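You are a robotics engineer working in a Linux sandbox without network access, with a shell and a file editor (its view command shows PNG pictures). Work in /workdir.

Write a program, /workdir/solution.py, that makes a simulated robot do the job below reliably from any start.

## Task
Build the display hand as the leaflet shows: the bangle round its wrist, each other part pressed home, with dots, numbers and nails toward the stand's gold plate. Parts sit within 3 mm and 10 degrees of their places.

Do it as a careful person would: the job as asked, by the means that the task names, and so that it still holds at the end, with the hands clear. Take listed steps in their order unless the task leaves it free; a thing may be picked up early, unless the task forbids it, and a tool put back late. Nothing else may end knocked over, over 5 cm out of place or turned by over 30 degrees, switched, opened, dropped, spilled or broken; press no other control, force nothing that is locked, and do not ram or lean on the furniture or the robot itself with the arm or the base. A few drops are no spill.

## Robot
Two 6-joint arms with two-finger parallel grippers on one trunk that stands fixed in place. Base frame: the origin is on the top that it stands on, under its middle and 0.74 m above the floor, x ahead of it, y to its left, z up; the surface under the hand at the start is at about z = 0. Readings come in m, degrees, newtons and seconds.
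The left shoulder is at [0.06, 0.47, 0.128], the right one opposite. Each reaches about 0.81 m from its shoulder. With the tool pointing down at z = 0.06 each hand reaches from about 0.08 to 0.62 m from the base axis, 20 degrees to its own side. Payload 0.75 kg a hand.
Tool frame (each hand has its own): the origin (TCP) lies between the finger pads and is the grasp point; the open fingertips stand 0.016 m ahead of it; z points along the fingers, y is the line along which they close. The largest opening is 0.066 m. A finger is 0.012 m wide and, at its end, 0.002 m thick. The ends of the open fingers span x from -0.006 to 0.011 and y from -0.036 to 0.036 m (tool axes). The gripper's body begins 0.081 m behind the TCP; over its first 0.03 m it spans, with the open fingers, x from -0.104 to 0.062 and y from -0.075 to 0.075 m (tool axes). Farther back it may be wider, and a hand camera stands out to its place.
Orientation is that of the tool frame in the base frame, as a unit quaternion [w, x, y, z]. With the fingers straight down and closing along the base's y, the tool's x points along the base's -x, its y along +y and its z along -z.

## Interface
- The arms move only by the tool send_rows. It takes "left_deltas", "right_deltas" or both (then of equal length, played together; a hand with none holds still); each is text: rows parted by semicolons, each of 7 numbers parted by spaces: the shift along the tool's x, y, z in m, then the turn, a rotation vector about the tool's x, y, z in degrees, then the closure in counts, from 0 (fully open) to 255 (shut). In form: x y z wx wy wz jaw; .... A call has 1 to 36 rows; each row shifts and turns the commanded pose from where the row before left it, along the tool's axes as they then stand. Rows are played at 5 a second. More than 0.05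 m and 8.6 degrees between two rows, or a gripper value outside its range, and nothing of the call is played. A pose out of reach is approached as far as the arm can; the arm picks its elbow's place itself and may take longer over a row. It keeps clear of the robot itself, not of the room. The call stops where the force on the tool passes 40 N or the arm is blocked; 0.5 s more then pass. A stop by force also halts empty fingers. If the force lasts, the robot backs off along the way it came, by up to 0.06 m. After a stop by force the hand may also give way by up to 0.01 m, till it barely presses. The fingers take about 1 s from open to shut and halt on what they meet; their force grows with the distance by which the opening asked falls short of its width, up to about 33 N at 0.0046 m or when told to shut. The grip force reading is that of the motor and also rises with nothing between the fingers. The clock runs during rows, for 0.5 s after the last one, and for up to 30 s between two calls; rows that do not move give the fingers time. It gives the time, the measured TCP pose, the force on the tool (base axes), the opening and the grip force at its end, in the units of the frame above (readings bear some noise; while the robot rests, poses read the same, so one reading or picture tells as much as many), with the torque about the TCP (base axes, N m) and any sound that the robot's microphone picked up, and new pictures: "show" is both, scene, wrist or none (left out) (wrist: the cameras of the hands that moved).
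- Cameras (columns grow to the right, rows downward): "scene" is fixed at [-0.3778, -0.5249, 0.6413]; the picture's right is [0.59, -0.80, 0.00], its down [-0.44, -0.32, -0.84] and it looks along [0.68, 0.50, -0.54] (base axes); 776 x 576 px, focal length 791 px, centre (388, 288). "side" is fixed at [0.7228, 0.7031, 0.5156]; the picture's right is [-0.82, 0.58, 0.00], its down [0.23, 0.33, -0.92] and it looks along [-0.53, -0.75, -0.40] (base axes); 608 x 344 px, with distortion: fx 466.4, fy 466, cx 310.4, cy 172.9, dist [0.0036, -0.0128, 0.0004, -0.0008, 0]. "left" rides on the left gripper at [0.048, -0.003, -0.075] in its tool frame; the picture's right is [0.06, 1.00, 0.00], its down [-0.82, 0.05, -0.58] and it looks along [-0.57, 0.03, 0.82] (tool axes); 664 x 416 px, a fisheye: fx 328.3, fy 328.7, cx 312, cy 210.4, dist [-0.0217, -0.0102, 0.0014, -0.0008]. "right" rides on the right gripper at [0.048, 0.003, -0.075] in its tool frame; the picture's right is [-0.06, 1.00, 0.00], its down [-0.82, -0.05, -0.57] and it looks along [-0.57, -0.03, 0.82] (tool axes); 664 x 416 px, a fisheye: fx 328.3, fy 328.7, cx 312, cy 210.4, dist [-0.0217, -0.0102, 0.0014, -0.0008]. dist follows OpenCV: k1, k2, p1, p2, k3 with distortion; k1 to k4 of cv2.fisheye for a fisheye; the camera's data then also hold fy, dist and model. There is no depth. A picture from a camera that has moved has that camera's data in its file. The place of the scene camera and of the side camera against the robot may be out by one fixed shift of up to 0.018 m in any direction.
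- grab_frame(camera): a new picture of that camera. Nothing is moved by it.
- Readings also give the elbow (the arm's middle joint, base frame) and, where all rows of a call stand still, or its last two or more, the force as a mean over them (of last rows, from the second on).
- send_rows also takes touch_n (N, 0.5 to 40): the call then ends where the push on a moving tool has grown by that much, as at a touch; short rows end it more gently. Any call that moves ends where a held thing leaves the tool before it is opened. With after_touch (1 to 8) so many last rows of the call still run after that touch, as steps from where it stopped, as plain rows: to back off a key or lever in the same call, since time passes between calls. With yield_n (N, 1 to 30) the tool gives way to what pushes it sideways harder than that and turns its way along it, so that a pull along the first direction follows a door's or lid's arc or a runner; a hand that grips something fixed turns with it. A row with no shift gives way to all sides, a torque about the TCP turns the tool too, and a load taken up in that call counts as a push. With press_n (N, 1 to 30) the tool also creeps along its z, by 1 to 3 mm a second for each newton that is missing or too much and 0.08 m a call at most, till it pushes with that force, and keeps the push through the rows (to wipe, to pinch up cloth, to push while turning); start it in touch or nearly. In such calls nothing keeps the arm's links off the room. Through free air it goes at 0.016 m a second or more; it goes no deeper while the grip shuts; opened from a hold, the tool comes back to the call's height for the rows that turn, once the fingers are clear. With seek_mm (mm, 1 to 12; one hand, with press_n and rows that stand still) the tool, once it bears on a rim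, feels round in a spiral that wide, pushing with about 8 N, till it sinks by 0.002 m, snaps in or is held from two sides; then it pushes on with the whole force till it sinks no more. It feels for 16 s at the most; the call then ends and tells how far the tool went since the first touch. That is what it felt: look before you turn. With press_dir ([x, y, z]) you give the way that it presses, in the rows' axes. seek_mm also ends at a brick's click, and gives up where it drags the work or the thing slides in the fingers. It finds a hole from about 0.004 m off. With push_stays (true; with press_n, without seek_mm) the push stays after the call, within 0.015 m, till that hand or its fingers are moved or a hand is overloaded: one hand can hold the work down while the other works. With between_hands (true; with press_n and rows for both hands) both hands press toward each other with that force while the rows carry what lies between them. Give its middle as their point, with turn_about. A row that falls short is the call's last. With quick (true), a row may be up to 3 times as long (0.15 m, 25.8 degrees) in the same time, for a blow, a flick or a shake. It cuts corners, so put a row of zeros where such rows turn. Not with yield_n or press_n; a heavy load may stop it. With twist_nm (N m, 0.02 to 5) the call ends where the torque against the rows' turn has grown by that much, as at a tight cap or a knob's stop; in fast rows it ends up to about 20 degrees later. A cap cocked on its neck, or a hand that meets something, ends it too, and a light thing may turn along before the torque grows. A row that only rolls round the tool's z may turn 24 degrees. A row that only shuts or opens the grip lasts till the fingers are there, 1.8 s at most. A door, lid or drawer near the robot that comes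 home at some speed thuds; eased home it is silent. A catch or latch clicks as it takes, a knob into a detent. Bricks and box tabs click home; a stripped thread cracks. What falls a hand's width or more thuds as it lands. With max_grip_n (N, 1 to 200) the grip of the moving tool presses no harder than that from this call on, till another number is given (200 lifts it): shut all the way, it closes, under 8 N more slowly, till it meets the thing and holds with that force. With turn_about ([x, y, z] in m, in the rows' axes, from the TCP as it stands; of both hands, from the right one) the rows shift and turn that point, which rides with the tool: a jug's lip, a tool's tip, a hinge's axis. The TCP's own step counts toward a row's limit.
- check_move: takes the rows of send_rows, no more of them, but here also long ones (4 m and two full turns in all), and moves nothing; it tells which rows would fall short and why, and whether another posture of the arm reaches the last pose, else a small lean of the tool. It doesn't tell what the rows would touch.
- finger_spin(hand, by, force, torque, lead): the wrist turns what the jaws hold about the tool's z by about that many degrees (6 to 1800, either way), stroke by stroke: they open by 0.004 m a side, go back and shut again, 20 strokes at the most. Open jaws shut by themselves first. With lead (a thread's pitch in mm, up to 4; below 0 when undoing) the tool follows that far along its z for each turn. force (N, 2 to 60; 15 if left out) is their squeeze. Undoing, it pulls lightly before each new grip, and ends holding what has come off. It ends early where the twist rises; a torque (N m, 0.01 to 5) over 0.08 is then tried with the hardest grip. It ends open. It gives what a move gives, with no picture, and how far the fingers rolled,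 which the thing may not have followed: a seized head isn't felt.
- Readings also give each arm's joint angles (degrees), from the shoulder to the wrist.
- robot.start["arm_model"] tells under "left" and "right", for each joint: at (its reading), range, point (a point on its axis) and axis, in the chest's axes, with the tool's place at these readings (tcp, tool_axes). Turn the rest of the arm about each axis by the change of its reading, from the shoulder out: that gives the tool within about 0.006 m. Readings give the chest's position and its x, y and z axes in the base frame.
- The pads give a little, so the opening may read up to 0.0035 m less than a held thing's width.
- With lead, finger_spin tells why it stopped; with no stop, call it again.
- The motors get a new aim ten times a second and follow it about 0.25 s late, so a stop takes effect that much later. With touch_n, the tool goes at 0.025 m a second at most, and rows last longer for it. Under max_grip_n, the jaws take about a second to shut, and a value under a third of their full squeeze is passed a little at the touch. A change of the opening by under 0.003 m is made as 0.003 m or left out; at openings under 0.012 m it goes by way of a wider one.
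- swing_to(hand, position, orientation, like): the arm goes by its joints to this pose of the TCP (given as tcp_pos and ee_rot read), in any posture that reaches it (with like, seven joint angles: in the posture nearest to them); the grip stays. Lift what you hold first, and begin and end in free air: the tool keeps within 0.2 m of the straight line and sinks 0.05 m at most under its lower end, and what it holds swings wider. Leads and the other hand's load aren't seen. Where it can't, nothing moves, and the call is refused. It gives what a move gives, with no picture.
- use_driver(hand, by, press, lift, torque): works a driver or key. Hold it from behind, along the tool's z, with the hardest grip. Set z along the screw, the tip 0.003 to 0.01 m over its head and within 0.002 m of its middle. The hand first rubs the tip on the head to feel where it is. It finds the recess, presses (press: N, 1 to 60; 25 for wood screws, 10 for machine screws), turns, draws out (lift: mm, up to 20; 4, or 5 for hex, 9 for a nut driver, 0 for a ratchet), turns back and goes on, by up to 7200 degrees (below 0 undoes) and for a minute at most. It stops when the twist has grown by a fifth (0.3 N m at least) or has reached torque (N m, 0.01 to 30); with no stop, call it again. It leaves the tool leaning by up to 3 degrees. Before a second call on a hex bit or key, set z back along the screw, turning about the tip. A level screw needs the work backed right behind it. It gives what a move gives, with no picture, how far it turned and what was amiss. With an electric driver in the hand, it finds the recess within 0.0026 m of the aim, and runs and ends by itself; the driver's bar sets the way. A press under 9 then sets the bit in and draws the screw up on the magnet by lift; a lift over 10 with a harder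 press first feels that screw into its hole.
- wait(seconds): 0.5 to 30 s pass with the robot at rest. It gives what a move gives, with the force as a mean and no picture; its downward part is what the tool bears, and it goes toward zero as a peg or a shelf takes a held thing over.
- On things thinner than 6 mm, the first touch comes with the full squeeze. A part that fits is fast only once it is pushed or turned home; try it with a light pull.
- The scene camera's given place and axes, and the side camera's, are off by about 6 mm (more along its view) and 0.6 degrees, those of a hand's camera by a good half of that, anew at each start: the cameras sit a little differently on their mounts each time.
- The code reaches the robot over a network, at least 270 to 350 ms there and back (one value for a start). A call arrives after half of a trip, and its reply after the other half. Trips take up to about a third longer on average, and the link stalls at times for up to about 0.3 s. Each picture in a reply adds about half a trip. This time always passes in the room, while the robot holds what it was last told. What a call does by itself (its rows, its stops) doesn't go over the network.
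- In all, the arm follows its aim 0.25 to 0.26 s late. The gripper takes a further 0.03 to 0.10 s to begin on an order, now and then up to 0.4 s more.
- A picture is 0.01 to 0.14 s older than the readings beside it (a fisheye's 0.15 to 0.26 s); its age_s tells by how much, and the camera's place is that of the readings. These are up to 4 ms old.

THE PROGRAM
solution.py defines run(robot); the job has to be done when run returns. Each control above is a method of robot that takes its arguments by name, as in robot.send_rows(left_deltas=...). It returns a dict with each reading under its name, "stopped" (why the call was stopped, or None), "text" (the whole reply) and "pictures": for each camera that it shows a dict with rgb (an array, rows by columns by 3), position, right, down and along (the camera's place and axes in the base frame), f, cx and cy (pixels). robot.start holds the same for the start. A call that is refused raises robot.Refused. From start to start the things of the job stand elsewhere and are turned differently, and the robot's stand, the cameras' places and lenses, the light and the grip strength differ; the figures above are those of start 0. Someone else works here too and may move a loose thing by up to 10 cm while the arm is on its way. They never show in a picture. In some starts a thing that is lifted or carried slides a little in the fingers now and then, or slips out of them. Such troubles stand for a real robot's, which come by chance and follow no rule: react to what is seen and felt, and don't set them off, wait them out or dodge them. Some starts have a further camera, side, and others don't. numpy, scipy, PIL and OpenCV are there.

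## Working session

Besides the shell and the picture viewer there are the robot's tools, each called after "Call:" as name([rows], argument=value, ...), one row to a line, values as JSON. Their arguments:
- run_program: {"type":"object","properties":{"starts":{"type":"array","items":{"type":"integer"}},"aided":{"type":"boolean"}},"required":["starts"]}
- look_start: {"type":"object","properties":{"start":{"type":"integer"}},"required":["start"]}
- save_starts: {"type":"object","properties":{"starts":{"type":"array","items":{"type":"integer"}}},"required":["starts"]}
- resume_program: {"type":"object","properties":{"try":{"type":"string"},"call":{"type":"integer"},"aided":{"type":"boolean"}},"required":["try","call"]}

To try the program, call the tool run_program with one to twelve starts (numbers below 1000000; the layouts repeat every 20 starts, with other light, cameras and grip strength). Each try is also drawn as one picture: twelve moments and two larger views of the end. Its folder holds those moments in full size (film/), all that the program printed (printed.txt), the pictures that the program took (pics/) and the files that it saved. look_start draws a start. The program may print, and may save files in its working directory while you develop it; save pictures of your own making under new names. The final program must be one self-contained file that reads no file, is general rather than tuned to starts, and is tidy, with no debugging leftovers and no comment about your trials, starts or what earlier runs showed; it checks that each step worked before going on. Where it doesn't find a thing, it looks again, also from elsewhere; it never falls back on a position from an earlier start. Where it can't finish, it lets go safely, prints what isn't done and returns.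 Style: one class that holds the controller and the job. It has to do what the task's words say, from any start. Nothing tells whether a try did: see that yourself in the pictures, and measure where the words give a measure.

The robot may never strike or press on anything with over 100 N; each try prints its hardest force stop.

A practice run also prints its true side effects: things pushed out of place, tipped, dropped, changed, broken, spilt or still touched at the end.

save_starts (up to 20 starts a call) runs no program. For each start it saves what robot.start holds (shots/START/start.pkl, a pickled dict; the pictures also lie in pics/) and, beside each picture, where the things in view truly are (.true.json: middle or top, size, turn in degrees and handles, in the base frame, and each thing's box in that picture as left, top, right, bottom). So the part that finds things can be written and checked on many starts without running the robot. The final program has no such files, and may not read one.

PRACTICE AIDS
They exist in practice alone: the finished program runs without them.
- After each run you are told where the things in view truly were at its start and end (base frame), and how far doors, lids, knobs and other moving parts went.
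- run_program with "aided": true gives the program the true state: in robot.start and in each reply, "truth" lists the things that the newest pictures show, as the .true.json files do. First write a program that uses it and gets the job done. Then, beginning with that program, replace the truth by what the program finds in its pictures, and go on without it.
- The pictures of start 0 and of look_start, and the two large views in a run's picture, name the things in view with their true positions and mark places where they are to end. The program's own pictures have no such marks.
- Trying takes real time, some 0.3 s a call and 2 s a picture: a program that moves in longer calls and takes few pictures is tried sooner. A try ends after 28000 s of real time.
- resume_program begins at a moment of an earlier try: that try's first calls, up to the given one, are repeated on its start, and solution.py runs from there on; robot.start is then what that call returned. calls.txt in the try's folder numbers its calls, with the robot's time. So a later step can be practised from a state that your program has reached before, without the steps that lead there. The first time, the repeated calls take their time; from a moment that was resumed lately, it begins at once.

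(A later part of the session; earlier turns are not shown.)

```bash
cd /workdir && cat src/e_core.py
```

```text
# ---------------------------------------------------------------- the job

FLOOR = 4 * MM
ROOM = 15 * MM
WOBBLE = doubt(0.4, 0.4, 0.4, 0.15, 0.15, 0.15)
SHAPE_ERROR = doubt(0.15, 0.15, 0.2, 0.25, 0.25, 0.4)
GAP = 5 * MM
# The jaws' play on each side before the grip and after it.
SPARE = {"wrist": (7 * MM, 3 * MM), "bangle": (3.5 * MM, 2.2 * MM), "palm": (7 * MM, 4 * MM),
         "finger": (6 * MM, 2.5 * MM), "nail": (6 * MM, 2.5 * MM)}
LIFT = 17 * MM
UP = np.array([0.0, 0.0, 1.0])
U = np.array([MM] * 3 + [DEG] * 3)  #dbg
TRUNK = np.concatenate([oval(z, radius, x=x, corners=16) for z, radius, x in (
    (20, 47, 0), (50, 47, 0), (80, 40, 0), (110, 30, -5), (150, 25, -15), (190, 25, -25))]) * MM


class Builder:
    def __init__(self, robot):
        self.robot = robot
        self.parts = part_list()
        self.arms = {}
        self.nodes = {}
        self.cov = np.zeros((0, 0))
        self.found = set()
        self.last_seen = {}
        self.built = []
        for hand in ("left", "right"):
            self.set_up(hand, robot.start)

    def set_up(self, hand, start):
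        chain = chain_of(start, hand)
        arm = self.arms[hand] = Record(
            chain=chain, joints=chain.rest, bias=np.zeros(6), anchored=False, load=None, grasp=None,
            snapped=False,
            rising=LAG_RISING.copy(), falling=LAG_FALLING.copy(), opening=OPENING,
            mount=inverse(tool_reading(start, hand)) @ camera_reading(start["pictures"][hand]))
        self.place(hand + " base", None, chain.shoulder, doubt(4, 4, 2, 0.5, 0.5, 0.5))
        self.place(hand + " joints", hand + " base", None, np.diag(JOINT_ERROR ** 2))
        self.place(hand + " tool", hand + " joints", np.eye(4), WOBBLE)
        self.place(hand + " camera", hand + " tool", arm.mount, doubt(3.5, 3.5, 3.5, 0.5, 0.5, 0.5))
        self.place(hand + " jaws", hand + " tool", frame((1.05 * MM, 0.15 * MM, -0.27 * MM)),
                   doubt(0.4, 0.4, 0.4, 0.25, 0.25, 0.25))
        self.take_in(hand, start)

    # ------------------------------------------------------------ where things are

    def place(self, name, parent, pose, spread):
        """Enters a frame afresh, with its pose on its parent and the doubt about that."""
        if name not in self.nodes:
            self.nodes[name] = Record(slot=slice(len(self.cov), len(self.cov) + 6))
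            self.cov = np.pad(self.cov, (0, 6))
        node = self.nodes[name]
        node.parent, node.pose = parent, pose
        self.cov[node.slot] = self.cov[:, node.slot] = 0
        self.cov[node.slot, node.slot] = spread

    def loosen(self, name, spread):
        slot = self.nodes[name].slot
        self.cov[slot, slot] += spread

    def trace(self, name):
        """A frame's pose in the room, and its steps for each unknown of the filter."""
        if name is None:
            return np.eye(4), np.zeros((6, len(self.cov)))
        node = self.nodes[name]
        pose, own = node.pose, np.eye(6)
        if pose is None:
            arm = self.arms[name.split()[0]]
            pose, own = forward(arm.chain, arm.joints + arm.bias)
        above, rates = self.trace(node.parent)
        rates = adjoint(inverse(pose)) @ rates
        rates[:, node.slot] += own
        return above @ pose, rates

    def between(self, origin, name):
        """The same as seen from another frame."""
        (start, start_rates), (end, end_rates) = self.trace(origin), self.trace(name)
        pose = inverse(start) @ end
        return pose, end_rates - adjoint(inverse(pose)) @ start_rates

    def pose(self, name, origin=None):
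        return self.between(origin, name)[0]

    def hang(self, name, parent):
        """Lets a frame ride on another one from now on."""
        node = self.nodes[name]
        change = np.eye(len(self.cov))
        node.pose, change[node.slot] = self.between(parent, name)
        node.parent = parent
        self.cov = change @ self.cov @ change.T

    def spin(self, name, angle):
        """Turns the frame of a thing that looks alike both ways about its own z."""
        node, turn = self.nodes[name], upright(0, 0, 0, angle)
        node.pose = node.pose @ turn
        self.cov[node.slot] = adjoint(inverse(turn)) @ self.cov[node.slot]
        self.cov[:, node.slot] = self.cov[:, node.slot] @ adjoint(inverse(turn)).T

    def fuse(self, origin, name, fit, error=SHAPE_ERROR):
        """Takes in a measurement of one frame's pose as seen from another."""
        done = np.zeros(len(self.cov))
        for _ in range(2):
            pose, rates = self.between(origin, name)
            spread = rates @ self.cov @ rates.T + error
            gain = self.cov @ rates.T @ np.linalg.inv(np.eye(6) + fit.info @ spread)
            change = gain @ (fit.pull + fit.info @ (step_to(pose, fit.at) + rates @ done)) - done
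            done += change
            for key, node in self.nodes.items():
                if node.pose is None:
                    self.arms[key.split()[0]].bias += change[node.slot]
                else:
                    node.pose = moved(node.pose, change[node.slot])
        self.cov -= gain @ fit.info @ rates @ self.cov
        self.cov = (self.cov + self.cov.T) / 2

    def known(self):
        """The parts whose places are known: those found, unless what they sit on is lost."""
        return [name for name in self.parts
                if name in self.found and ("stand" in self.found or name not in self.built)]

    # ------------------------------------------------------------ looking

    def photograph(self, hand):
        arm = self.arms[hand]
        picture = self.robot.grab_frame(camera=hand)["pictures"][hand]
        self.stand_at(hand, camera_reading(picture) @ inverse(arm.mount))
        view = view_of(picture)
        view.hand, view.camera = hand, hand + " camera"
        self.dbg_view(view, picture)  #dbg
        fit = None if arm.load else self.fitted(view, hand + " jaws", shape=jaw_edges(arm.width))
        if fit is not None and fit.quality > 0.5:
            self.fuse(view.camera, hand + " jaws", fit)
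        jaws = self.pose(hand + " jaws", view.camera)
        for side in (1, -1):
            corners = project(view, apply(jaws, jaw_shadow(arm.width, side)))
            cv2.fillPoly(view.hidden, [corners.round().astype(np.int32)], 1)
        arm.view = view
        return view

    def in_the_way(self, view, name):
        return [(self.parts[other].shape, self.pose(other, view.camera))
                for other in self.known() if other != name]

    def fitted(self, view, name, slack=0, shape=None):
        """Matches a thing where it is expected, allowing for some more doubt than the filter has."""
        pose, rates = self.between(view.camera, name)
        return match(view, shape or self.parts[name].shape, pose,
                     rates @ self.cov @ rates.T + SHAPE_ERROR + slack,
                     [] if shape else self.in_the_way(view, name))

    def slack(self, name):
        """How a thing may have shifted unnoticed: in the jaws, on its peg or on the table."""
        parent = self.nodes[name].parent
        if parent is None:
            return doubt(5, 5, 0.5, 0.5, 0.5, 5)
        if parent in self.parts:
            return doubt(3, 3, 3, 4, 4, 0) if name == "bangle" else doubt(0.3, 0.3, 4, 1, 1, 0)
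        return self.in_jaws(name, doubt(3, 0.3, 4, 3 if name == "bangle" else 1, 7, 4))

    def in_jaws(self, name, spread):
        """A doubt given along the jaws' axes at their tips, as a doubt about the held part."""
        carry = adjoint(inverse(self.nodes[name].pose) @ frame(PINCH))
        return carry @ spread @ carry.T

    def see(self, view, name):
        """True if a part shows about where it is expected, False if not, None if it is out of sight."""
        fit = self.fitted(view, name)
        if fit is not None and fit.quality < 0.8:
            other = self.fitted(view, name, self.slack(name))
            if other is not None and other.count > 35 and other.quality > max(fit.quality + 0.12, 0.58):
                self.note('  shifted', name, '%.2f -> %.2f' % (fit.quality, other.quality), step_to(self.pose(name, view.camera), other.pose) / U)  #dbg
                self.loosen(name, self.slack(name))
                fit = other
        self.dbg_fit(view, name, fit)  #dbg
        if fit is not None and fit.quality > 0.5:
            self.fuse(view.camera, name, fit)
            return True
        return None if fit is None or fit.count < 30 else False

    def look(self, hand, *needed):
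        """Updates all that a hand's camera sees. A needed part that isn't there counts as lost."""
        view = self.photograph(hand)
        for name in self.known():
            if self.see(view, name) is False and name in needed:
                self.found.remove(name)
                raise RuntimeError(f"the {name} is not where it was")
        return view

    # ------------------------------------------------------------ moving

    def stand_at(self, hand, tool):
        """Notes the arm's pose. Part of its error is new after a move, the more the longer that was."""
        arm, node = self.arms[hand], self.nodes[hand + " tool"]
        joints = backward(arm.chain, inverse(arm.chain.shoulder) @ tool, arm.joints)
        if joints is None:
            return
        kept = np.exp(-np.linalg.norm(joints - getattr(arm, "before", joints)))
        node.pose = moved(np.eye(4), kept * step_to(np.eye(4), node.pose))
        self.cov[node.slot] *= kept
        self.cov[:, node.slot] *= kept
        self.cov[node.slot, node.slot] += (1 - kept ** 2) * WOBBLE
        arm.joints = arm.before = joints

    def take_in(self, hand, reply):
        arm = self.arms[hand]
        arm.joints = np.array(reply[hand + "_joint angles"])[JOINTS] * DEG
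        arm.width = reply[hand + "_width"]
        arm.force = np.array(reply[hand + "_wrist_force"])
        arm.snapped |= "snap" in (reply.get("heard") or "")
        self.stand_at(hand, tool_reading(reply, hand))
        if reply["stopped"] or not arm.anchored:
            arm.asked, arm.anchored = arm.joints, False
        if reply["stopped"] or reply.get("heard"): self.note('  !', reply["stopped"], reply.get("heard"), 'F', arm.force, 'w %.1f' % (arm.width / MM))  #dbg
        if arm.load and arm.opening == 0 and arm.width < 0.4 * self.parts[arm.load].width:
            self.last_seen[arm.load] = self.pose(arm.load)
            self.found.remove(arm.load)
            arm.load = None
            raise RuntimeError("it slipped out of the jaws")

    def jaws_at(self, hand, joints):
        arm = self.arms[hand]
        base, tool, jaws = (self.nodes[f"{hand} {key}"].pose for key in ("base", "tool", "jaws"))
        return base @ forward(arm.chain, joints + arm.bias)[0] @ tool @ jaws

    def joints_for(self, hand, pose, seed=None):
        """The readings at which the jaws truly stand at a pose; None if that is out of reach."""
        arm = self.arms[hand]
        base, tool, jaws = (self.nodes[f"{hand} {key}"].pose for key in ("base", "tool", "jaws"))
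        joints = backward(arm.chain, inverse(base) @ pose @ inverse(tool @ jaws),
                          None if seed is None else seed + arm.bias)
        return None if joints is None else joints - arm.bias

    def reaches(self, hand, pose, seed=None):
        joints = self.joints_for(hand, pose, seed)
        return joints if allowed(self.arms[hand].chain, joints) else None

    def swing(self, hand, joints):
        """Goes to joint angles by the robot's own path; after that the command is known exactly."""
        arm = self.arms[hand]
        asked = joints + (arm.rising + arm.falling) / 2
        tool = arm.chain.shoulder @ forward(arm.chain, asked)[0]
        reply = self.robot.swing_to(
            hand=hand, position=tool[:3, 3].tolist(), like=np.insert(asked / DEG, 2, 0).tolist(),
            orientation=np.roll(Rotation.from_matrix(tool[:3, :3]).as_quat(), 1).tolist())
        arm.asked, arm.anchored = asked, True
        self.take_in(hand, reply)

    def send(self, hand, commands, **options):
        """Plays joint commands as rows, with the jaws at the arm's opening."""
        arm = self.arms[hand]
        count = int(np.clip(round(255 * (1 - arm.opening / OPENING)), 0, 255))
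        rows, last = [], forward(arm.chain, arm.asked)[0]
        for command in commands:
            step = step_to(last, forward(arm.chain, command)[0])
            pieces = int(max(np.linalg.norm(step[:3]) / 0.047, np.linalg.norm(step[3:]) / (8.2 * DEG)))
            for joints in np.linspace(arm.asked, command, pieces + 2)[1:]:
                tool = forward(arm.chain, joints)[0]
                step = step_to(last, tool) / [1, 1, 1, DEG, DEG, DEG]
                rows.append(" ".join(f"{value:.6f}" for value in step) + f" {count}")
                last = tool
            arm.asked = command
        for first in range(0, len(rows), 36):
            reply = self.robot.send_rows(**{hand + "_deltas": "; ".join(rows[first:first + 36])},
                                         **options)
            self.take_in(hand, reply)
            if reply["stopped"]:
                return False
        return True

    def drive(self, hand, path):
        """Follows a path of joint angles through free air. Each command leads its joint by what
        friction and weight take from it, and that lead is learned from long moves."""
        arm = self.arms[hand]
        lead, last, run = np.clip(arm.asked - arm.joints, arm.falling, arm.rising), arm.joints, np.zeros(6)
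        commands = []
        for joints in path:
            step = (joints - last) * (np.abs(joints - last) > 0.015 * DEG)
            last, run = last + step, run * (run * step >= 0) + step
            lead = np.select([run > 0, run < 0], [arm.rising, arm.falling], lead)
            commands.append(joints + lead)
        self.play(hand, commands)
        for known, side in ((arm.rising, 1), (arm.falling, -1)):
            known += (side * run > 2 * DEG) * 0.5 * np.clip(arm.asked - arm.joints - known, -DEG, DEG)

    def play(self, hand, commands):
        if not self.send(hand, list(commands) + [commands[-1]]):
            raise RuntimeError("the hand met something")

    def eased(self, start, end):
        """Shares of a move from rest to rest, one for each row."""
        step = step_to(start, end)
        rows = 1 + int(1.5 * max(np.linalg.norm(step[:3]) / 0.012, np.linalg.norm(step[3:]) / (7 * DEG)))
        return (1 - np.cos(np.linspace(0, np.pi, rows + 1)[1:])) / 2

    def line(self, hand, poses):
        """Joint angles that take the jaws in straight lines through poses."""
        joints, start, path = self.arms[hand].joints, self.pose(hand + " jaws"), []
        for end in poses:
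            for share in self.eased(start, end):
                joints = self.joints_for(hand, moved(start, share * step_to(start, end)), joints)
                if joints is None:
                    raise RuntimeError("a move leads out of reach")
                path.append(joints)
            start = end
        return path

    def go(self, hand, *poses):
        self.drive(hand, self.line(hand, poses))

    def altered(self, hand, command, motion):
        """A joint command after a rigid motion of the jaws in the room."""
        command = self.joints_for(hand, motion @ self.jaws_at(hand, command), command)
        if command is None:
            raise RuntimeError("a move leads out of reach")
        return command

    def dip(self, hand, command):
        """Rises over a command and comes down on it. The joints stick and slip by millimetres, but
        when they always come from the same side they always stop equally far from their command."""
        outward = self.pose(hand + " jaws")[:3, 3] - self.arms[hand].chain.shoulder[:3, 3]
        axes = np.array([UP, unit(np.cross(UP, outward))]) * MM
        self.play(hand, [self.altered(hand, command, frame(shift @ axes)) for shift in np.array(
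            [(5, 0), (10, 3), (10, 5), (10, 5), (7.5, 3), (5, 1), (2.5, 0), (0, 0)])])

    def settle(self, hand, name, goal, within):
        """After a dip, dips again till a frame that rides on the jaws has stopped at a pose."""
        for _ in range(8):
            pose = self.pose(name)
            miss, turn = goal[:3, 3] - pose[:3, 3], pose[:3, :3] @ step_to(pose, goal)[3:]
            self.note('  miss', name, miss / MM, turn / DEG)  #dbg
            if np.hypot(*miss[:2]) < within and abs(miss[2]) < 2.5 * MM and np.abs(turn).max() < 1.2 * DEG:
                return
            motion = frame(pose[:3, 3] + 0.85 * miss, turn * (np.abs(turn) > 0.7 * DEG)) @ frame(-pose[:3, 3])
            self.dip(hand, self.altered(hand, self.arms[hand].asked, motion))

    def sink(self, hand, name, level, pace):
        """Goes on down after a dip till a frame has reached a height or is held up."""
        arm, stalls = self.arms[hand], 0
        for _ in range(30):
            height = self.pose(name)[2, 3]
            if height < level + 1 * MM or stalls > 1.7 * pace or arm.snapped:
                return
            step = np.clip(0.6 * (height - level), 1.3 * MM, pace)
            self.play(hand, [self.altered(hand, arm.asked, frame(-UP * step * share)) for share in (0.5, 1)])
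            stalls = stalls + step if height - self.pose(name)[2, 3] < 0.25 * step else 0

    def bend(self, hand, joints, point):
        """What the joint commands must lead by for each newton of push straight down at a point."""
        arm = self.arms[hand]
        tool, rates = forward(arm.chain, joints + arm.bias)
        tool = self.nodes[hand + " base"].pose @ tool
        spot = inverse(tool) @ frame(point)
        return -(adjoint(inverse(spot)) @ rates)[2] / STIFFNESS

    def push(self, hand, name, hopeless):
        """Presses a part down, harder and harder till it snaps home, then eases off."""
        arm = self.arms[hand]
        for _ in range(7):
            more = 4.5 * self.bend(hand, arm.joints, self.pose(name)[:3, 3])
            going = not arm.snapped and self.send(hand, [arm.asked + more * k for k in (0.5, 1, 1)])
            self.note('  push', step_to(self.seat(name), self.pose(name)) / U, 'F', arm.force, 'w %.1f' % (arm.width / MM))  #dbg
            if arm.snapped or not going or hopeless():
                break
        if arm.anchored:
            self.play(hand, np.linspace(arm.asked, arm.joints + (arm.rising + arm.falling) / 2, 4)[1:])

    def grip(self, hand, opening):
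        arm = self.arms[hand]
        arm.opening = opening
        self.send(hand, [arm.asked])

    # ------------------------------------------------------------ keeping clear

    def obstacles(self, without=None):
        """Points on the robot's trunk and on all parts; a lost one counts where it was last seen."""
        self.last_seen.update({name: self.pose(name) for name in self.known()})
        return np.concatenate([TRUNK] + [apply(pose, self.parts[name].shape.cloud)
                                         for name, pose in self.last_seen.items() if name != without])

    def bulk(self, width, name=None, held=None):
        """The convex bodies that move with the jaws, each with its pose on them."""
        bodies = [(hull, np.eye(4)) for hull in gripper_hulls(width)]
        if name:
            bodies += [(hull, held) for _, hull in self.parts[name].shape.hulls]
        return bodies

    def load_of(self, hand, width):
        """The same for a hand as it is: with what it holds, or else with the jaws at a width."""
        name = self.arms[hand].load
        if name is None:
            return self.bulk(width)
        return self.bulk(self.parts[name].width, name, self.pose(name, hand + " jaws"))

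    def way_out(self, hand, pose, bulk, cloud):
        """Poses that lead the jaws in straight lines from this one into free air; None if none do."""
        joints = self.reaches(hand, pose)
        least = min(clearance(pose, bulk, cloud) - 1 * MM, 2.5 * MM)
        homeward = self.arms[hand].chain.shoulder[:3, 3] - pose[:3, 3]
        around = sorted(unit(np.array([(np.cos(a), np.sin(a), 0.3) for a in np.arange(12) * np.pi / 6])),
                        key=lambda way: -way @ homeward)
        for rise in range(0, 60, 4):
            start = shifted(pose, UP * rise * MM)
            if joints is None or clearance(start, bulk, cloud) < least:
                return None
            for way in [UP, -pose[:3, 2]] + around if rise % 12 == 0 else []:
                for distance in np.arange(4, 100, 4) * MM:
                    there = shifted(start, way * distance)
                    room = clearance(there, bulk, cloud)
                    if room < least or room >= ROOM:
                        break
                if room >= ROOM and all(self.reaches(hand, p, joints) is not None for p in (start, there)):
                    return [start, there] if rise else [there]
        return None

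    def outside(self, hand, pose):
        """The way out from a pose for the jaws as they are."""
        arm = self.arms[hand]
        way = self.way_out(hand, pose, self.load_of(hand, arm.opening), self.obstacles(arm.load))
        return way or [shifted(pose, UP * 30 * MM)]

    def travel(self, hand, goal):
        """Moves through free air to a pose of the jaws, round whatever stands between."""
        arm = self.arms[hand]
        if not arm.anchored:
            self.swing(hand, arm.joints)
        bulk, cloud = self.load_of(hand, max(arm.width, arm.opening)), self.obstacles(arm.load)
        ends = [(self.pose(hand + " jaws"), arm.joints), (goal, self.reaches(hand, goal))]
        if ends[1][1] is None:
            raise RuntimeError("a place is out of reach")
        least = min([clearance(pose, bulk, cloud) for pose, _ in ends] + [ROOM]) - 2 * MM
        detours = []
        for pose, joints in ends:
            home = unit((arm.chain.shoulder[:3, 3] - pose[:3, 3]) * (1, 1, 0))
            axes = np.array([home, np.cross(UP, home), UP]) * MM
            stops = [self.reaches(hand, shifted(pose, shift @ axes), joints) for shift in np.array([
                (0, 0, 30), (0, 0, 70), (0, 0, 130), (60, 0, 30), (110, 0, 70), (30, 80, 20),
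                (30, -80, 20), (100, 100, 30), (100, -100, 30)])]
            detours.append([joints] + [stop for stop in stops if stop is not None])
        routes = [(arm.joints, first, second, ends[1][1]) for first, second in product(*detours)]
        routes.sort(key=lambda route: np.linalg.norm(np.diff(route, axis=0)[:, :3], axis=1).sum())
        free = {}

        def leg_is_free(leg, start, end, spare):
            key = (leg, start.tobytes(), end.tobytes())
            if key not in free:
                steps = 2 + int(np.abs((end - start) * (1, 1, 1, 0.4, 0.4, 0.2)).max() / (1.2 * DEG))
                free[key] = all(
                    clearance(self.jaws_at(hand, start + share * (end - start)), bulk, cloud)
                    >= least + spare * min(share, 1 - share, 0.25) * 4 for share in np.linspace(0, 1, steps))
            return free[key]

        for route in routes:
            legs = list(zip(route, route[1:]))
            spare = min(15 * MM, np.abs(route[2] - route[1])[:3].max() * 0.03)
            if all(leg_is_free(k, *legs[k], spare * (k == 1)) for k in (0, 2, 1)):
                break
        else:
            raise RuntimeError("no free way")
        path = []
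        for start, end in legs:
            if np.any(start != end):
                rows = 2 + int(1.4 * np.abs((end - start) / (5, 6, 7, 8, 8, 8)).max() / DEG)
                path += [start + (end - start) * (1 - np.cos(a)) / 2
                         for a in np.linspace(0, np.pi, rows + 1)[1:]]
        self.drive(hand, path)
```

```bash
cd /workdir && cat src/f_find.py src/f_job.py src/g_main.py
```

```text
    # ------------------------------------------------------------ finding

    def vantage(self, hand, point, distance, slope, azimuth):
        """Takes the camera to see a point from about that far, off the vertical and from that side."""
        arm = self.arms[hand]
        bulk, cloud = self.load_of(hand, OPENING), self.obstacles(arm.load)
        mount = self.pose(hand + " camera", hand + " jaws")[:3, 3]
        for less, turn, back in sorted(product((0, 12, 24), (0, 20, -20, 40, -40, 65, -65), (0, 40, 80)),
                                       key=lambda o: 2 * o[0] + abs(o[1]) + o[2] / 2):
            sight = pointing(azimuth + turn * DEG, (slope - less) * DEG)
            jaws = sight @ frame(turn=(0, 17 * DEG, 0))
            jaws[:3, 3] = point - (distance + back * MM) * sight[:3, 2] - jaws[:3, :3] @ mount
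            if self.reaches(hand, jaws) is not None and clearance(jaws, bulk, cloud) > 2 * ROOM:
                self.travel(hand, jaws)
                self.note('vantage', hand, point / MM, distance, slope - less, '%.0f' % (azimuth / DEG + turn), back)  #dbg
                return self.look(hand)
        return None

    def candidates(self, view, name, centre, radius):
        """Where a part may be in a picture: each place with its fit and a score."""
        part, camera, options = self.parts[name], self.pose(view.camera), []
        for pose in scan(view, camera, part, rests_of(part), centre, radius, 7 if name in DIGITS else 3):
            for doubts in ((3, 3, 1.5, 0.3, 0.3, 10), (1, 1, 1.5, 0.3, 0.3, 6)):
                self.place(name, None, pose, doubt(*doubts))
                fit = self.fitted(view, name)
                if fit is None or fit.quality < 0.45:
                    break
                pose = camera @ fit.pose
                pose = upright(*pose[:2, 3], part.floor, yaw_of(pose))
            else:
                colour = colouring(view, part, apply(fit.pose, part.spots)[:, None])[0]
                options.append(Record(name=name, fit=fit, pose=pose,
                                      score=fit.quality * min(1, colour + 0.3)))
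        return options

    def discover(self, view, names, centre, radius):
        """Gives each part its own place among those in a picture. Returns the parts that got one."""
        taken = [self.pose(name)[:3, 3] for name in self.known() if name not in self.built]
        places, best = [], {}
        for name in names:
            for option in self.candidates(view, name, centre, radius):
                here = option.pose[:3, 3]
                if option.score > 0.4 and all(np.linalg.norm(here - other) > 14 * MM for other in taken):
                    if all(np.linalg.norm(here - other) > 16 * MM for other in places):
                        places.append(here)
                    key = names.index(name), np.linalg.norm(places - here, axis=1).argmin()
                    best[key] = max(option, best.get(key, option), key=lambda o: o.score)
        scores = np.zeros((len(names), len(places)))
        for key, option in best.items():
            scores[key] = option.score
        self.note('  scores', [n[:3] for n in names], (scores * 100).astype(int).tolist())  #dbg
        chosen = [best[key] for key in zip(*linear_sum_assignment(-scores)) if scores[key] > 0.6]
        for option in chosen:
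            self.place(option.name, None, option.pose, doubt(30, 30, 1.5, 0.3, 0.3, 10))
            self.fuse(view.camera, option.name, option.fit)
            self.last_seen[option.name] = self.pose(option.name)
            self.dbg_fit(view, option.name, option.fit)  #dbg
        return [option.name for option in chosen]

    def line_up(self, view, names):
        """Small parts that stand in a row face across it, which tells their turn best."""
        kind = self.parts[names[0]].kind
        mates = names + [name for name in self.known()
                         if self.parts[name].kind == kind and self.nodes[name].parent is None]
        spots = np.array([self.pose(name)[:2, 3] for name in mates])
        rows = [np.abs((spots - a) @ (unit(b - a)[::-1] * (1, -1))) < 2.5 * MM
                for a, b in combinations(spots, 2)]
        row = max(rows, key=np.sum, default=[])
        if np.sum(row) < 3:
            return
        along = np.linalg.svd(spots[row] - spots[row].mean(0))[2][0]
        for name in np.array(names)[row[:len(names)]]:
            turn = wrapped(np.arctan2(along[1], along[0]) - yaw_of(self.pose(name)), np.pi)
            self.note('  row', name, '%.0f' % (turn / DEG))  #dbg
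            if kind == "finger" or abs(turn) < 25 * DEG:
                self.loosen(name, doubt(0, 0, 0, 0, 0, 40))
                self.fuse(view.camera, name, Record(
                    at=self.pose(name, view.camera) @ upright(0, 0, 0, turn), pull=np.zeros(6),
                    info=np.diag([0, 0, 0, 0, 0, 1 / DEG ** 2])))

    def turn_to_front(self, view, name):
        """Settles by its mark which way round a part stands. False if the mark doesn't show."""
        mark, pose = self.parts[name].mark, self.pose(name, view.camera)
        if mark is None:
            return True
        front, back = (marking(view, mark, pose @ upright(0, 0, 0, turn)) for turn in (0, np.pi))
        self.note('  marks', name, '%.1f %.1f' % (front, back))  #dbg
        if back > front:
            self.spin(name, np.pi)
        return max(front, back) > max(1, 1.5 * min(front, back))

    def inspect(self, hand, names, glimpsed):
        """Looks at parts of one kind from near by, from side to side till all show their fronts."""
        centre = np.mean([self.last_seen[name][:3, 3] for name in glimpsed], 0)
        outward = centre - (self.arms[hand].chain.shoulder[:3, 3] if names == ["stand"] else 0)
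        azimuth = np.arctan2(outward[1], outward[0]) / (1 if names == ["stand"] else 3)
        for turn in (0, 50, -50, 100, -100):
            view = self.vantage(hand, centre + UP * 20 * MM, 0.22, 42, azimuth + turn * DEG)
            seen = self.discover(view, names, centre, 0.11) if view else []
            if len(seen) < len(glimpsed) and turn != -100:
                continue
            if seen:
                self.line_up(view, seen)
            fronts = [self.turn_to_front(view, name) for name in seen]
            if all(fronts) or turn == -100:
                self.found.update(seen)
                return

    def locate(self, hand, name, others=()):
        """Searches from high up for a part, and on the way for others: where it is likely first."""
        side = 1 if hand == "left" else -1
        usual = (0.23, 0, 0) if name == "stand" else (0.27, 0.25 * side, 0)
        start = self.last_seen[name][:3, 3] * (1, 1, 0) if name in self.last_seen else np.array(usual)
        around = [(0.13 * np.cos(a), 0.13 * np.sin(a), 0) for a in np.arange(6) * np.pi / 3]
        for spot in start + np.array([(0, 0, 0)] + around):
            if name in self.found:
                return
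            outward = spot - self.arms[hand].chain.shoulder[:3, 3]
            view = self.vantage(hand, spot, 0.34, 22, np.arctan2(outward[1], outward[0] + 0.1))
            missing = [other for other in self.parts
                       if other in (name, *others) and other not in self.found]
            glimpsed = self.discover(view, missing, spot, 0.17) if view else []
            for kind in dict.fromkeys(self.parts[other].kind for other in glimpsed):
                self.inspect(hand, *([other for other in group if self.parts[other].kind == kind]
                                     for group in (missing, glimpsed)))
        if name not in self.found:
            raise RuntimeError(f"the {name} is nowhere to be seen")

    # ------------------------------------------------------------ fitting one part

    def seat(self, name, above=0.0):
        part = self.parts[name]
        return self.pose(part.host) @ part.seat @ frame(UP * above)

    def plan(self, hand, name):
        """Chooses a grasp that reaches the part and its seat and leaves room for the jaws at both."""
        part = self.parts[name]
        wide, loose = (self.bulk(part.width + 2 * spare) for spare in SPARE[part.kind])
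        seat, hover = self.seat(name), self.seat(name, part.depth + GAP)
        now, rest = self.obstacles(), self.obstacles(name)
        after = np.r_[rest, apply(seat, part.shape.cloud)]
        options = []
        for awkward, grasp in grasps_of(part):
            joints = self.reaches(hand, hover @ grasp)
            if joints is None or self.reaches(hand, seat @ grasp, joints) is None:
                continue
            room = min(clearance(seat @ grasp, loose, rest), clearance(hover @ grasp, loose, rest))
            give = 0 if part.kind == "bangle" else 30 * self.bend(hand, joints, hover[:3, 3]) / (5 * DEG)
            awkward += (np.sum(give ** 2) + max(0, 50 - joints[2] / DEG) ** 2 / 150
                        + max(0, 5 - room / MM) ** 2 / 4 + (joints[5] / (170 * DEG)) ** 2)
            for spin in np.arange(12 if part.kind == "bangle" else 1) * np.pi / 6:
                joints = self.reaches(hand, self.pose(name) @ upright(0, 0, 0, spin) @ grasp)
                if joints is not None and room > 0.5 * MM:
                    cramped = max(0, joints[2] / DEG - 130) ** 2 / 200 + (joints[3] / (60 * DEG)) ** 2
                    options.append((awkward + cramped, spin, grasp))
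        for awkward, spin, grasp in sorted(options, key=lambda option: option[:2]):
            here = self.pose(name) @ upright(0, 0, 0, spin)
            held = self.bulk(part.width, name, inverse(grasp))
            legs = ((here @ grasp, wide, now), (shifted(here, UP * LIFT) @ grasp, held, rest),
                    (hover @ grasp, held, rest), (seat @ grasp, loose, after))
            if (clearance(here @ grasp, wide, rest) > 1 * MM
                    and all(self.way_out(hand, *leg) is not None for leg in legs)):
                self.spin(name, spin)
                self.note('plan', name, 'cost %.2f' % awkward, 'spin', spin, 'at', grasp[:3, 3] / MM, 'z', grasp[:3, 2], 'y', grasp[:3, 1], 'q', self.reaches(hand, hover @ grasp) / DEG)  #dbg
                return grasp
        raise RuntimeError("no grasp reaches both the part and its seat")

    def approach(self, hand, name, grasp):
        """Takes the empty jaws to a pose on a part, with one more look at it on the way."""
        jaws, over = hand + " jaws", frame(UP * 9 * MM)
        self.arms[hand].snapped = False
        way = inverse(self.pose(name)) @ self.outside(hand, over @ self.pose(name) @ grasp)[::-1]
        self.travel(hand, self.pose(name) @ way[0])
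        self.look(hand, name)
        goal = self.pose(name) @ grasp
        self.go(hand, *self.pose(name) @ way, over @ goal)
        self.dip(hand, self.arms[hand].asked)
        self.settle(hand, jaws, over @ goal, 1 * MM)
        self.sink(hand, jaws, goal[2, 3], 6 * MM)
        if np.abs(step_to(self.pose(jaws), goal)[:3]).max() > 3 * MM:
            raise RuntimeError("the jaws do not get to it")

    def take(self, hand, name, grasp):
        """Shuts the jaws on a part."""
        part, arm, jaws = self.parts[name], self.arms[hand], hand + " jaws"
        arm.opening, arm.grasp = part.width + 2 * SPARE[part.kind][0], grasp
        self.approach(hand, name, grasp)
        self.grip(hand, 0.0)
        self.note('gripped', '%.1f' % (arm.width / MM), 'want %.1f' % (part.width / MM), 'F', arm.force, step_to(grasp, self.pose(jaws, name)) / U)  #dbg
        if not -3.5 * MM < arm.width - part.width < 2.5 * MM:
            self.found.remove(name)
            raise RuntimeError("the jaws missed it")
        held = self.pose(name, jaws)
        held[1, 3] -= (held @ grasp @ frame(PINCH))[1, 3]
        arm.load = name
        self.place(name, jaws, held, np.zeros((6, 6)))
        self.loosen(name, self.in_jaws(name, doubt(0.7, 0.3, 0.9, 5 if name == "bangle" else 0.8, 1.5, 1)))

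    def pick(self, hand, name):
        self.take(hand, name, self.plan(hand, name))
        lifted = shifted(self.pose(hand + " jaws"), UP * LIFT)
        self.go(hand, lifted, *self.outside(hand, lifted))
        self.look(hand)

    def showing_pose(self, hand, name, entry):
        """A pose near the entry from which the camera sees much of the held part and of its host."""
        arm, host = self.arms[hand], self.parts[name].host
        bulk, cloud = self.load_of(hand, 0), self.obstacles(name)
        mount, held = (self.pose(key, hand + " jaws") for key in (hand + " camera", name))

        def worth(pose):
            if self.reaches(hand, pose) is None or clearance(pose, bulk, cloud) < ROOM:
                return -1
            back = inverse(pose @ mount)
            scene = {key: (self.parts[key].shape, back @ self.pose(key)) for key in ["stand"] + self.built}
            scene[name] = (self.parts[name].shape, back @ pose @ held)
            return np.prod([10 + len(outline(arm.view, *scene[key], [scene[other] for other in scene
                                                                     if other != key]).cue)
                            for key in (name, host)])

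        return max([entry] + [shifted(entry, (0.03 * np.cos(a), 0.03 * np.sin(a), 0.005))
                              for a in np.arange(8) * np.pi / 4], key=worth)

    def target(self, hand, name, above=0.0):
        """The pose for a held part over its seat. The bangle keeps the slant it has in the jaws."""
        slant = np.eye(4)
        if name == "bangle":
            grasp = self.arms[hand].grasp
            slant, pinch = grasp @ self.pose(name, hand + " jaws"), apply(grasp, PINCH)
            slant[:3, 3] += pinch - apply(slant, pinch)
        return self.seat(name, above) @ slant

    def way_in(self, hand, name):
        """Poses that lead from free air to where the held part hovers over its seat."""
        hover = self.target(hand, name, self.parts[name].depth + GAP) @ self.pose(hand + " jaws", name)
        return self.outside(hand, hover)[::-1] + [hover]

    def check_hold(self, hand, name):
        """Looks at the held part and at the work, either of which may have shifted a little."""
        self.loosen("stand", doubt(0.4, 0.4, 0, 0, 0, 0.3))
        self.loosen(name, self.in_jaws(name, doubt(0.4, 0.1, 0.4, 0.3, 0.8, 0.4)))
        self.look(hand, "stand")

    def bring(self, hand, name):
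        self.travel(hand, self.showing_pose(hand, name, self.way_in(hand, name)[0]))
        self.check_hold(hand, name)
        entry, *rest = self.way_in(hand, name)
        self.travel(hand, entry)
        self.go(hand, *rest)

    def proud(self, name):
        """How far a part stands off its seat."""
        return (inverse(self.seat(name)) @ self.pose(name))[2, 3]

    def insert(self, hand, name):
        """Sets a hovering part gently onto its seat and pushes. From a rim it lifts and aims anew."""
        arm, depth = self.arms[hand], self.parts[name].depth
        hovering = arm.asked
        for x, y, turn in ((0, 0, 0), (0, 0, 0), (0, 1, 0), (0, -1, 0), (1, 0, 0), (-1, 0, 0),
                           (0, 0, 4), (0, 0, -4)):
            self.dip(hand, hovering)
            self.check_hold(hand, name)
            goal = self.seat(name, depth + GAP) @ upright(x * MM, y * MM, 0, turn * DEG)
            self.settle(hand, name, goal, 0.55 * MM)
            hovering = arm.asked
            self.sink(hand, name, self.seat(name)[2, 3], 3 * MM)
            aside = np.hypot(*step_to(goal, self.pose(name))[:2])
            self.note('  sunk', step_to(self.seat(name), self.pose(name)) / U, 'F', arm.force)  #dbg
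            if arm.snapped or aside < 1.1 * MM or self.proud(name) < depth - 4.5 * MM:
                self.push(hand, name, lambda: not -3.5 * MM < self.proud(name) < 0.78 * depth)
                if arm.snapped or self.proud(name) < 0.78 * depth:
                    return
        self.dip(hand, hovering)
        raise RuntimeError("it does not go onto its seat")

    def lower(self, hand, name):
        """Threads the hovering bangle over the wrist and sets it down on the stand."""
        self.dip(hand, self.arms[hand].asked)
        self.check_hold(hand, name)
        for start, end in ((self.parts[name].depth + GAP, 46 * MM), (46 * MM, 0.5 * MM)):
            self.settle(hand, name, self.target(hand, name, start), 1 * MM)
            self.sink(hand, name, self.target(hand, name, end)[2, 3], 6 * MM)
        self.note('  sunk', step_to(self.target(hand, name), self.pose(name)) / U, 'F', self.arms[hand].force)  #dbg
        if self.pose(name)[2, 3] > self.target(hand, name, 20 * MM)[2, 3]:
            raise RuntimeError("it does not go over the wrist")

    def release(self, hand, name):
        """Lets go of a part on its seat, draws back and looks how it sits."""
        part, arm = self.parts[name], self.arms[hand]
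        pose, cloud = self.pose(hand + " jaws"), self.obstacles()
        arm.load = None
        self.grip(hand, max(part.width + 2 * (SPARE[part.kind][1] + np.array([0, 1, 2, 3.5]) * MM),
                            key=lambda width: clearance(pose, self.bulk(width), cloud)))
        if arm.snapped:
            self.place(name, part.host, part.seat, doubt(0.3, 0.3, 0.4, 0.5, 0.5, 1.5))
        elif name == "bangle":
            self.place(name, part.host, part.seat, doubt(1.5, 3, 0.7, 1, 1, 1))
        else:
            self.place(name, part.host, shifted(part.seat, UP * 3 * MM), doubt(0.7, 0.7, 2.5, 3, 3, 3))
        self.loosen("stand", doubt(1.5, 1.5, 0, 0, 0, 1.5))
        self.withdraw(hand)
        self.look(hand)
        self.note('seated', name, step_to(self.seat(name), self.pose(name)) / U, arm.snapped)  #dbg

    def withdraw(self, hand):
        self.go(hand, *self.outside(hand, self.pose(hand + " jaws")))

    def reach_down(self, hand, name, height, azimuths):
        """Sets the jaws' tips on a part's axis, at a height on it, as upright as they reach."""
        bulk, cloud = self.bulk(self.arms[hand].opening), self.obstacles(name)
        for tilt, azimuth in product((0, 6, 12, 19, 26), azimuths):
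            grasp = frame(UP * height) @ pointing(azimuth * DEG, tilt * DEG) @ frame(-TIPS)
            pose = self.pose(name) @ grasp
            joints = self.reaches(hand, shifted(pose, UP * 20 * MM))
            if joints is not None and joints[2] > 35 * DEG and self.way_out(hand, pose, bulk, cloud):
                return self.approach(hand, name, grasp)
        raise RuntimeError("its top is out of reach")

    def centre(self, hand, name):
        """Spreads the jaws inside the bangle till it lies evenly round the wrist."""
        for _ in range(3):
            self.note('  bangle at', step_to(self.seat(name), self.pose(name)) / U)  #dbg
            if np.linalg.norm(step_to(self.seat(name), self.pose(name))[:3]) < 1.5 * MM:
                return
            self.arms[hand].opening = 45 * MM
            self.reach_down(hand, "wrist", 5 * MM, (0, 180))
            self.grip(hand, 51 * MM)
            self.grip(hand, 45 * MM)
            self.place(name, "stand", self.parts[name].seat, doubt(1.5, 2, 0.7, 1, 1, 1))
            self.loosen("stand", doubt(1, 1, 0, 0, 0, 1))
            self.withdraw(hand)
            self.look(hand, name)

    def tamp(self, hand, name):
        """Presses on the top of a part that has not snapped. If that won't do, it is to be taken off."""
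        arm, part = self.arms[hand], self.parts[name]
        if part.kind != "nail":
            arm.opening, top = 0.0, part.shape.cloud[:, 2].max()
            self.reach_down(hand, name, top + 2 * MM, range(0, 360, 30))
            self.sink(hand, hand + " jaws", self.pose(hand + " jaws")[2, 3] - 10 * MM, 3 * MM)
            self.push(hand, name, lambda: self.pose(hand + " jaws", name)[2, 3] < top + 10 * MM)
            self.withdraw(hand)
        if not arm.snapped:
            self.hang(name, None)
            raise RuntimeError("it has not snapped home")
        self.place(name, part.host, part.seat, doubt(0.3, 0.3, 0.4, 0.5, 0.5, 1.5))

    # ------------------------------------------------------------ the whole job

    def back_off(self, hand):
        """Opens empty jaws a little and takes the hand into free air."""
        arm = self.arms[hand]
        if arm.load is None and arm.opening == 0:
            self.grip(hand, arm.width + 8 * MM)
        self.withdraw(hand)

    def fit(self, hand, name, mates):
        """Fits one part. After a mishap it goes on from wherever things then are."""
        arm = self.arms[hand]
        for attempt in range(6):
            try:
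                self.note('=====', name, attempt)  #dbg
                if attempt:
                    self.back_off(hand)
                self.locate(hand, "stand")
                self.locate(hand, name, [mate for mate in mates if mate not in self.built])
                if self.nodes[name].parent is None:
                    self.pick(hand, name)
                if arm.load:
                    self.bring(hand, name)
                    (self.lower if name == "bangle" else self.insert)(hand, name)
                    self.release(hand, name)
                if name == "bangle":
                    self.centre(hand, name)
                elif not arm.snapped:
                    self.tamp(hand, name)
                self.built.append(name)
                return True
            except (RuntimeError, self.robot.Refused) as trouble:
                print(f"{name}: {trouble}")
                self.note('TROUBLE', name, trouble)  #dbg
        return False

    def park(self, hand):
        side = 1 if hand == "left" else -1
        self.travel(hand, frame((0.25, 0.31 * side, 0.22)) @ pointing(-30 * side * DEG))

    def build(self):
        steps = list(self.parts)[1:]
        self.park("right")
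        for hand, names in (("left", steps[:3]), ("right", steps[3:])):
            if self.built:
                self.vantage(hand, self.pose("wrist")[:3, 3] + UP * 0.04, 0.3, 30, 55 * DEG)
            done = all(self.fit(hand, name, names) for name in names)
            self.park(hand)
            if not done:
                print("Not fitted:", ", ".join(name for name in steps if name not in self.built))
                return


def run(robot):
    Builder(robot).build()
```

```bash
cd /workdir && cat dbg.py notes.py tl.py om.py fake.py; ls runs; cat solution.py
```

```text
from prog import *
import prog
TN={'hand stand':'stand','jade bangle':'bangle','wrist piece':'wrist','palm piece':'palm','thumb piece':'thumb','index finger piece':'index','middle finger piece':'middle','ring finger piece':'ring','little finger piece':'little','red nail tip':'thumb nail','pink nail tip':'index nail','gold nail tip':'middle nail','purple nail tip':'ring nail','teal nail tip':'little nail'}
def truth_pose(t):
    n=TN[t['name']]; off=(0,0.95,0) if n=='stand' else (11.5,0,0) if n=='palm' else (0,0.64,0) if 'nail' in n else (0,0,11) if n in DIGITS else (0,0,0)
    return upright(*t['centre'][:2],t['foot_top_z'][0],t['yaw']*DEG)@frame(np.array(off)*MM)
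def overlay(v,rgb,fits,k=2):
    im=cv2.resize(rgb[:,:,::-1],None,fx=k,fy=k,interpolation=cv2.INTER_CUBIC)
    cs,_=cv2.findContours(v.hidden,cv2.RETR_LIST,cv2.CHAIN_APPROX_NONE)
    cv2.polylines(im,[c*k for c in cs],True,(0,160,160),1)
    for shape,prior,f,others in fits:
        if f is None: continue
        for pose,col in((prior,(0,0,255)),(f.pose,(255,80,0) if f.quality>0.5 else (255,0,255))):
            e=outline(v,shape,pose,others,4.)
            for u in project(v,apply(pose,e.points)) if len(e.cue) else []:
                cv2.circle(im,tuple(np.round(((u+.5)*k-.5)*16).astype(int)),8 if k==1 else 12,col,-1,cv2.LINE_AA,4)
    return im
import pickle,time,traceback,os,sys
np.set_printoptions(precision=1,suppress=True,linewidth=200)
class Tap:
    def __init__(s,robot): s.robot=robot; s.start=robot.start; s.Refused=robot.Refused; s.log=[('start',{},robot.start)]; s.T={}; s.last=robot.start; s.grab(robot.start)
    def grab(s,r):
        for t in r.get('truth',[]):
            if t['name'] in TN: s.T[TN[t['name']]]=t
        if 'time' in r: s.last=r
    def __getattr__(s,k):
        def f(**a):
            try: r=getattr(s.robot,k)(**a)
            except s.Refused as e: s.log.append((k,a,{'refused':str(e)})); raise
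            s.log.append((k,a,r)); s.grab(r); return r
        return f
class Dbg(Builder):
    def __init__(s,robot,save=True,out=sys.stdout):
        s.shot=None; s.save=save; s.out=out; super().__init__(Tap(robot))
    def note(s,*a):
        s.flush(); print('[%d %.0f]'%(len(s.robot.log)-1,s.robot.last['time']),*a,file=s.out,flush=True)
    def dbg_text(s):
        t=s.robot.last['text'].split('\n'); return [l for l in t if not l.startswith(('time','left','right','chest','stops so far'))] or ''
    def dbg_view(s,view,picture):
        s.flush(); s.draw(); s.shot=(len(s.robot.log)-1,view,picture['rgb'],[],[])
    def dbg_fit(s,view,name,fit):
        if fit is None or s.shot is None: return
        pose=s.pose(name,view.camera); s.shot[3].append((s.parts[name].shape,pose,fit,s.in_the_way(view,name)))
        s.shot[4].append('%s %.2f/%d/%.1f'%(name[:3]+'N'*('nail' in name),fit.quality,fit.count,np.linalg.norm(step_to(pose,fit.pose)[:3])/MM))
    def flush(s):
        if s.shot and s.shot[4]: print('[%d] look'%s.shot[0],' '.join(s.shot[4]),file=s.out,flush=True); s.shot[4].clear()
    def draw(s):
        if s.shot and s.save: n,view,rgb,fits,txt=s.shot; cv2.imwrite('o%03d.jpg'%n,overlay(view,rgb,fits))
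    def aid(s):
        for n in s.parts:
            if n in s.robot.T and n not in s.found: s.place(n,None,truth_pose(s.robot.T[n]),doubt(2,2,0.3,0.15,0.15,0.7)); s.found.add(n)
def dev_run(robot,cls=Dbg):
    b=cls(robot,out=open('notes.txt','w'))
    try: b.build()
    except Exception: b.flush(); traceback.print_exc(file=sys.stdout)
    finally: b.flush(); b.draw(); pickle.dump(b.robot.log,open('log.pkl','wb'))
# compact view of notes: nt.py RUN_START 'first section regex' [n sections] [keep regex]
import sys,re
a=sys.argv[1].split('_'); t=open(f'runs/{int(a[0]):03d}_start{a[1]}/notes.txt').read().split('\n')
on=0; n=int(sys.argv[3]) if len(sys.argv)>3 else 1; keep=sys.argv[4] if len(sys.argv)>4 else '.'
cur=''
for l in t:
    if '=====' in l:
        cur=l.split('===== ')[1].rsplit(' ',1)[0]
        if on: on+=1
        elif re.search(sys.argv[2],l): on=1
    if on>n: break
    if on and (re.search(keep,l) or '=====' in l) and not re.search('scores|marks|row ',l):
        if '] look ' in l:
            w=l.split(); pairs=list(zip(w[2::2],w[3::2])); me=cur[:3]+'N'*('nail' in cur)
            l=' '.join(w[:2]+[a+' '+b for a,b in pairs if a[:3] in(me[:3],'sta','pal') or float(b[:4])<0.5])
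        print(re.sub(r'\s+',' ',re.sub(r'^\[(\d+) \d+\]',r'\1',l)).replace('[ ','[').replace('press to','p').replace(' with ','/')[:130])
import sys,pickle,numpy as np
np.set_printoptions(precision=1,suppress=True,linewidth=200)
a=sys.argv[1].split('_'); L=pickle.load(open(f'runs/{int(a[0]):03d}_start{a[1]}/log.pkl','rb'))
for i in range(int(sys.argv[2]),int(sys.argv[3])+1):
    k,a,r=L[i]
    if k=='grab_frame': continue
    h=a.get('hand') or ('left' if 'left_deltas' in a else 'right')
    if 'refused' in r: print(i,k,r); continue
    print(i,k[:4],len(a.get(h+'_deltas','').split(';')),'t%.0f'%r['time'],np.array(r[h+'_tcp_pos'])*1000,np.delete(r[h+'_joint angles'],2),'F',np.array(r[h+'_wrist_force']),'w%.1f'%(r[h+'_width']*1000),[l[:150] for l in r['text'].split('\n') if not l.startswith(('time','left','right','chest','stops so far'))] or '')
import sys,glob; from mont import *
# om.py 14_200:207,209 14_219:213 [box=..] [raw]
box=[170,0,470,260]; ims=[]; raw='raw' in sys.argv
for s in sys.argv[1:]:
    if s.startswith('box='): box=[int(v) for v in s[4:].split(',')]
for s in sys.argv[1:]:
    if ':' not in s: continue
    a,ns=s.split(':'); a=a.split('_'); d=f'runs/{int(a[0]):03d}_start{a[1]}'
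    for n in ns.split(','):
        im=cv2.imread(f'{d}/o{int(n):03d}.jpg')[2*box[1]:2*box[3],2*box[0]:2*box[2]]
        k=420/im.shape[1]; ims.append(lab(cv2.resize(im,None,fx=k,fy=k,interpolation=cv2.INTER_CUBIC),n))
grid(ims,3 if len(ims)>4 else len(ims),'v/m.png')
# kinematic stand-in for the robot: checks planning and rows without the simulator
import sys,pickle,json,glob,time
from dbg import *
class Fake:
    class Refused(Exception): pass
    def __init__(s,n):
        s.start=pickle.load(open(f'/workdir/shots/{n}/start.pkl','rb')); s.t=0; s.ch={h:chain_of(s.start,h) for h in('left','right')}
        s.q={h:s.ch[h].rest.copy() for h in s.ch}; s.qc={h:s.q[h].copy() for h in s.ch}; s.w={h:0.066 for h in s.ch}; s.calls=0
        T={}
        for f in glob.glob(f'/workdir/shots/{n}/pics/*.true.json'):
            for t in json.load(open(f))['things']: T[t['name']]=t
        s.start['truth']=list(T.values())
    def reply(s):
        r=dict(time=s.t,stopped=None,text=''); s.calls+=1
        for h in s.ch:
            T=s.ch[h].shoulder@forward(s.ch[h],s.q[h])[0]
            r.update({h+'_tcp_pos':T[:3,3].round(4),h+'_ee_rot':np.roll(Rotation.from_matrix(T[:3,:3]).as_quat(),1).round(3),h+'_joint angles':np.insert(s.q[h]/DEG,2,0).round(1),h+'_width':s.w[h],h+'_wrist_force':[0,0,0]})
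        return r
    def follow(s,h): s.q[h]=np.clip(s.q[h],s.qc[h]-LAG_RISING*1.1,s.qc[h]-LAG_FALLING*1.1)
    def swing_to(s,hand,position,orientation,like):
        s.qc[hand]=np.array(like)[JOINTS]*DEG; s.follow(hand); s.t+=1.5; return s.reply()
    def send_rows(s,**k):
        for h in s.ch:
            for row in k.get(h+'_deltas','').split(';') if h+'_deltas' in k else []:
                v=np.array(row.split(),float); assert np.linalg.norm(v[:3])<=0.05 and np.linalg.norm(v[3:6])<=8.6
                s.qc[h]=backward(s.ch[h],moved(forward(s.ch[h],s.qc[h])[0],v[:6]*[1,1,1,DEG,DEG,DEG]),s.qc[h]); s.follow(h); s.t+=0.2
                s.w[h]=max(0.066*(1-v[6]/255),s.b.parts[s.b.now].width if v[6]==255 else 0)
        s.t+=0.9; return s.reply()
class Blind(Dbg):
    def look(s,hand,*needed):
        v=s.arms[hand].view=view_of(s.robot.start['pictures'][hand]); return v
    def fit(s,hand,name,m): s.now=name; return Builder.fit(s,hand,name,m)
    def push(s,hand,name,hopeless): s.arms[hand].snapped=s.now!='index' or not s.arms[hand].load
    def centre(s,hand,name):
        s.nodes[name].pose=shifted(s.nodes[name].pose,(0,0.004,0)); Builder.centre(s,hand,name)
    def note(s,*a):
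        if a[0]=='plan' and len(sys.argv)>2: print(*a)
        if a[0]=='TROUBLE': print(*a,traceback.extract_tb(a[2].__traceback__)[-2].name)
prog.print=lambda *a:None
if __name__=='__main__':
  for n in eval(sys.argv[1]):
    rb=Fake(n); b=rb.b=Blind(rb); b.aid(); t=time.time()
    if len(b.known())<14: print(n,'missing',set(b.parts)-set(b.known())); continue
    b.build(); print(n,len(b.built),'sim %.0f s'%rb.t,rb.calls,'calls cpu %.0f'%(time.time()-t),flush=True)
002_start3
003_start3
004_start3
005_start1
005_start14
005_start17
005_start9
006_start3
007_start3
007_start5
008_start100
008_start101
008_start102
008_start104
008_start106
008_start107
008_start108
008_start109
008_start111
008_start117
009_start200
009_start205
009_start209
009_start219
010_start205
011_start205
012_start205
013_start205
014_start200
014_start205
014_start209
014_start219
import sys; sys.path.insert(0,'/workdir')
from dbg import *
def run(robot): dev_run(robot)
```

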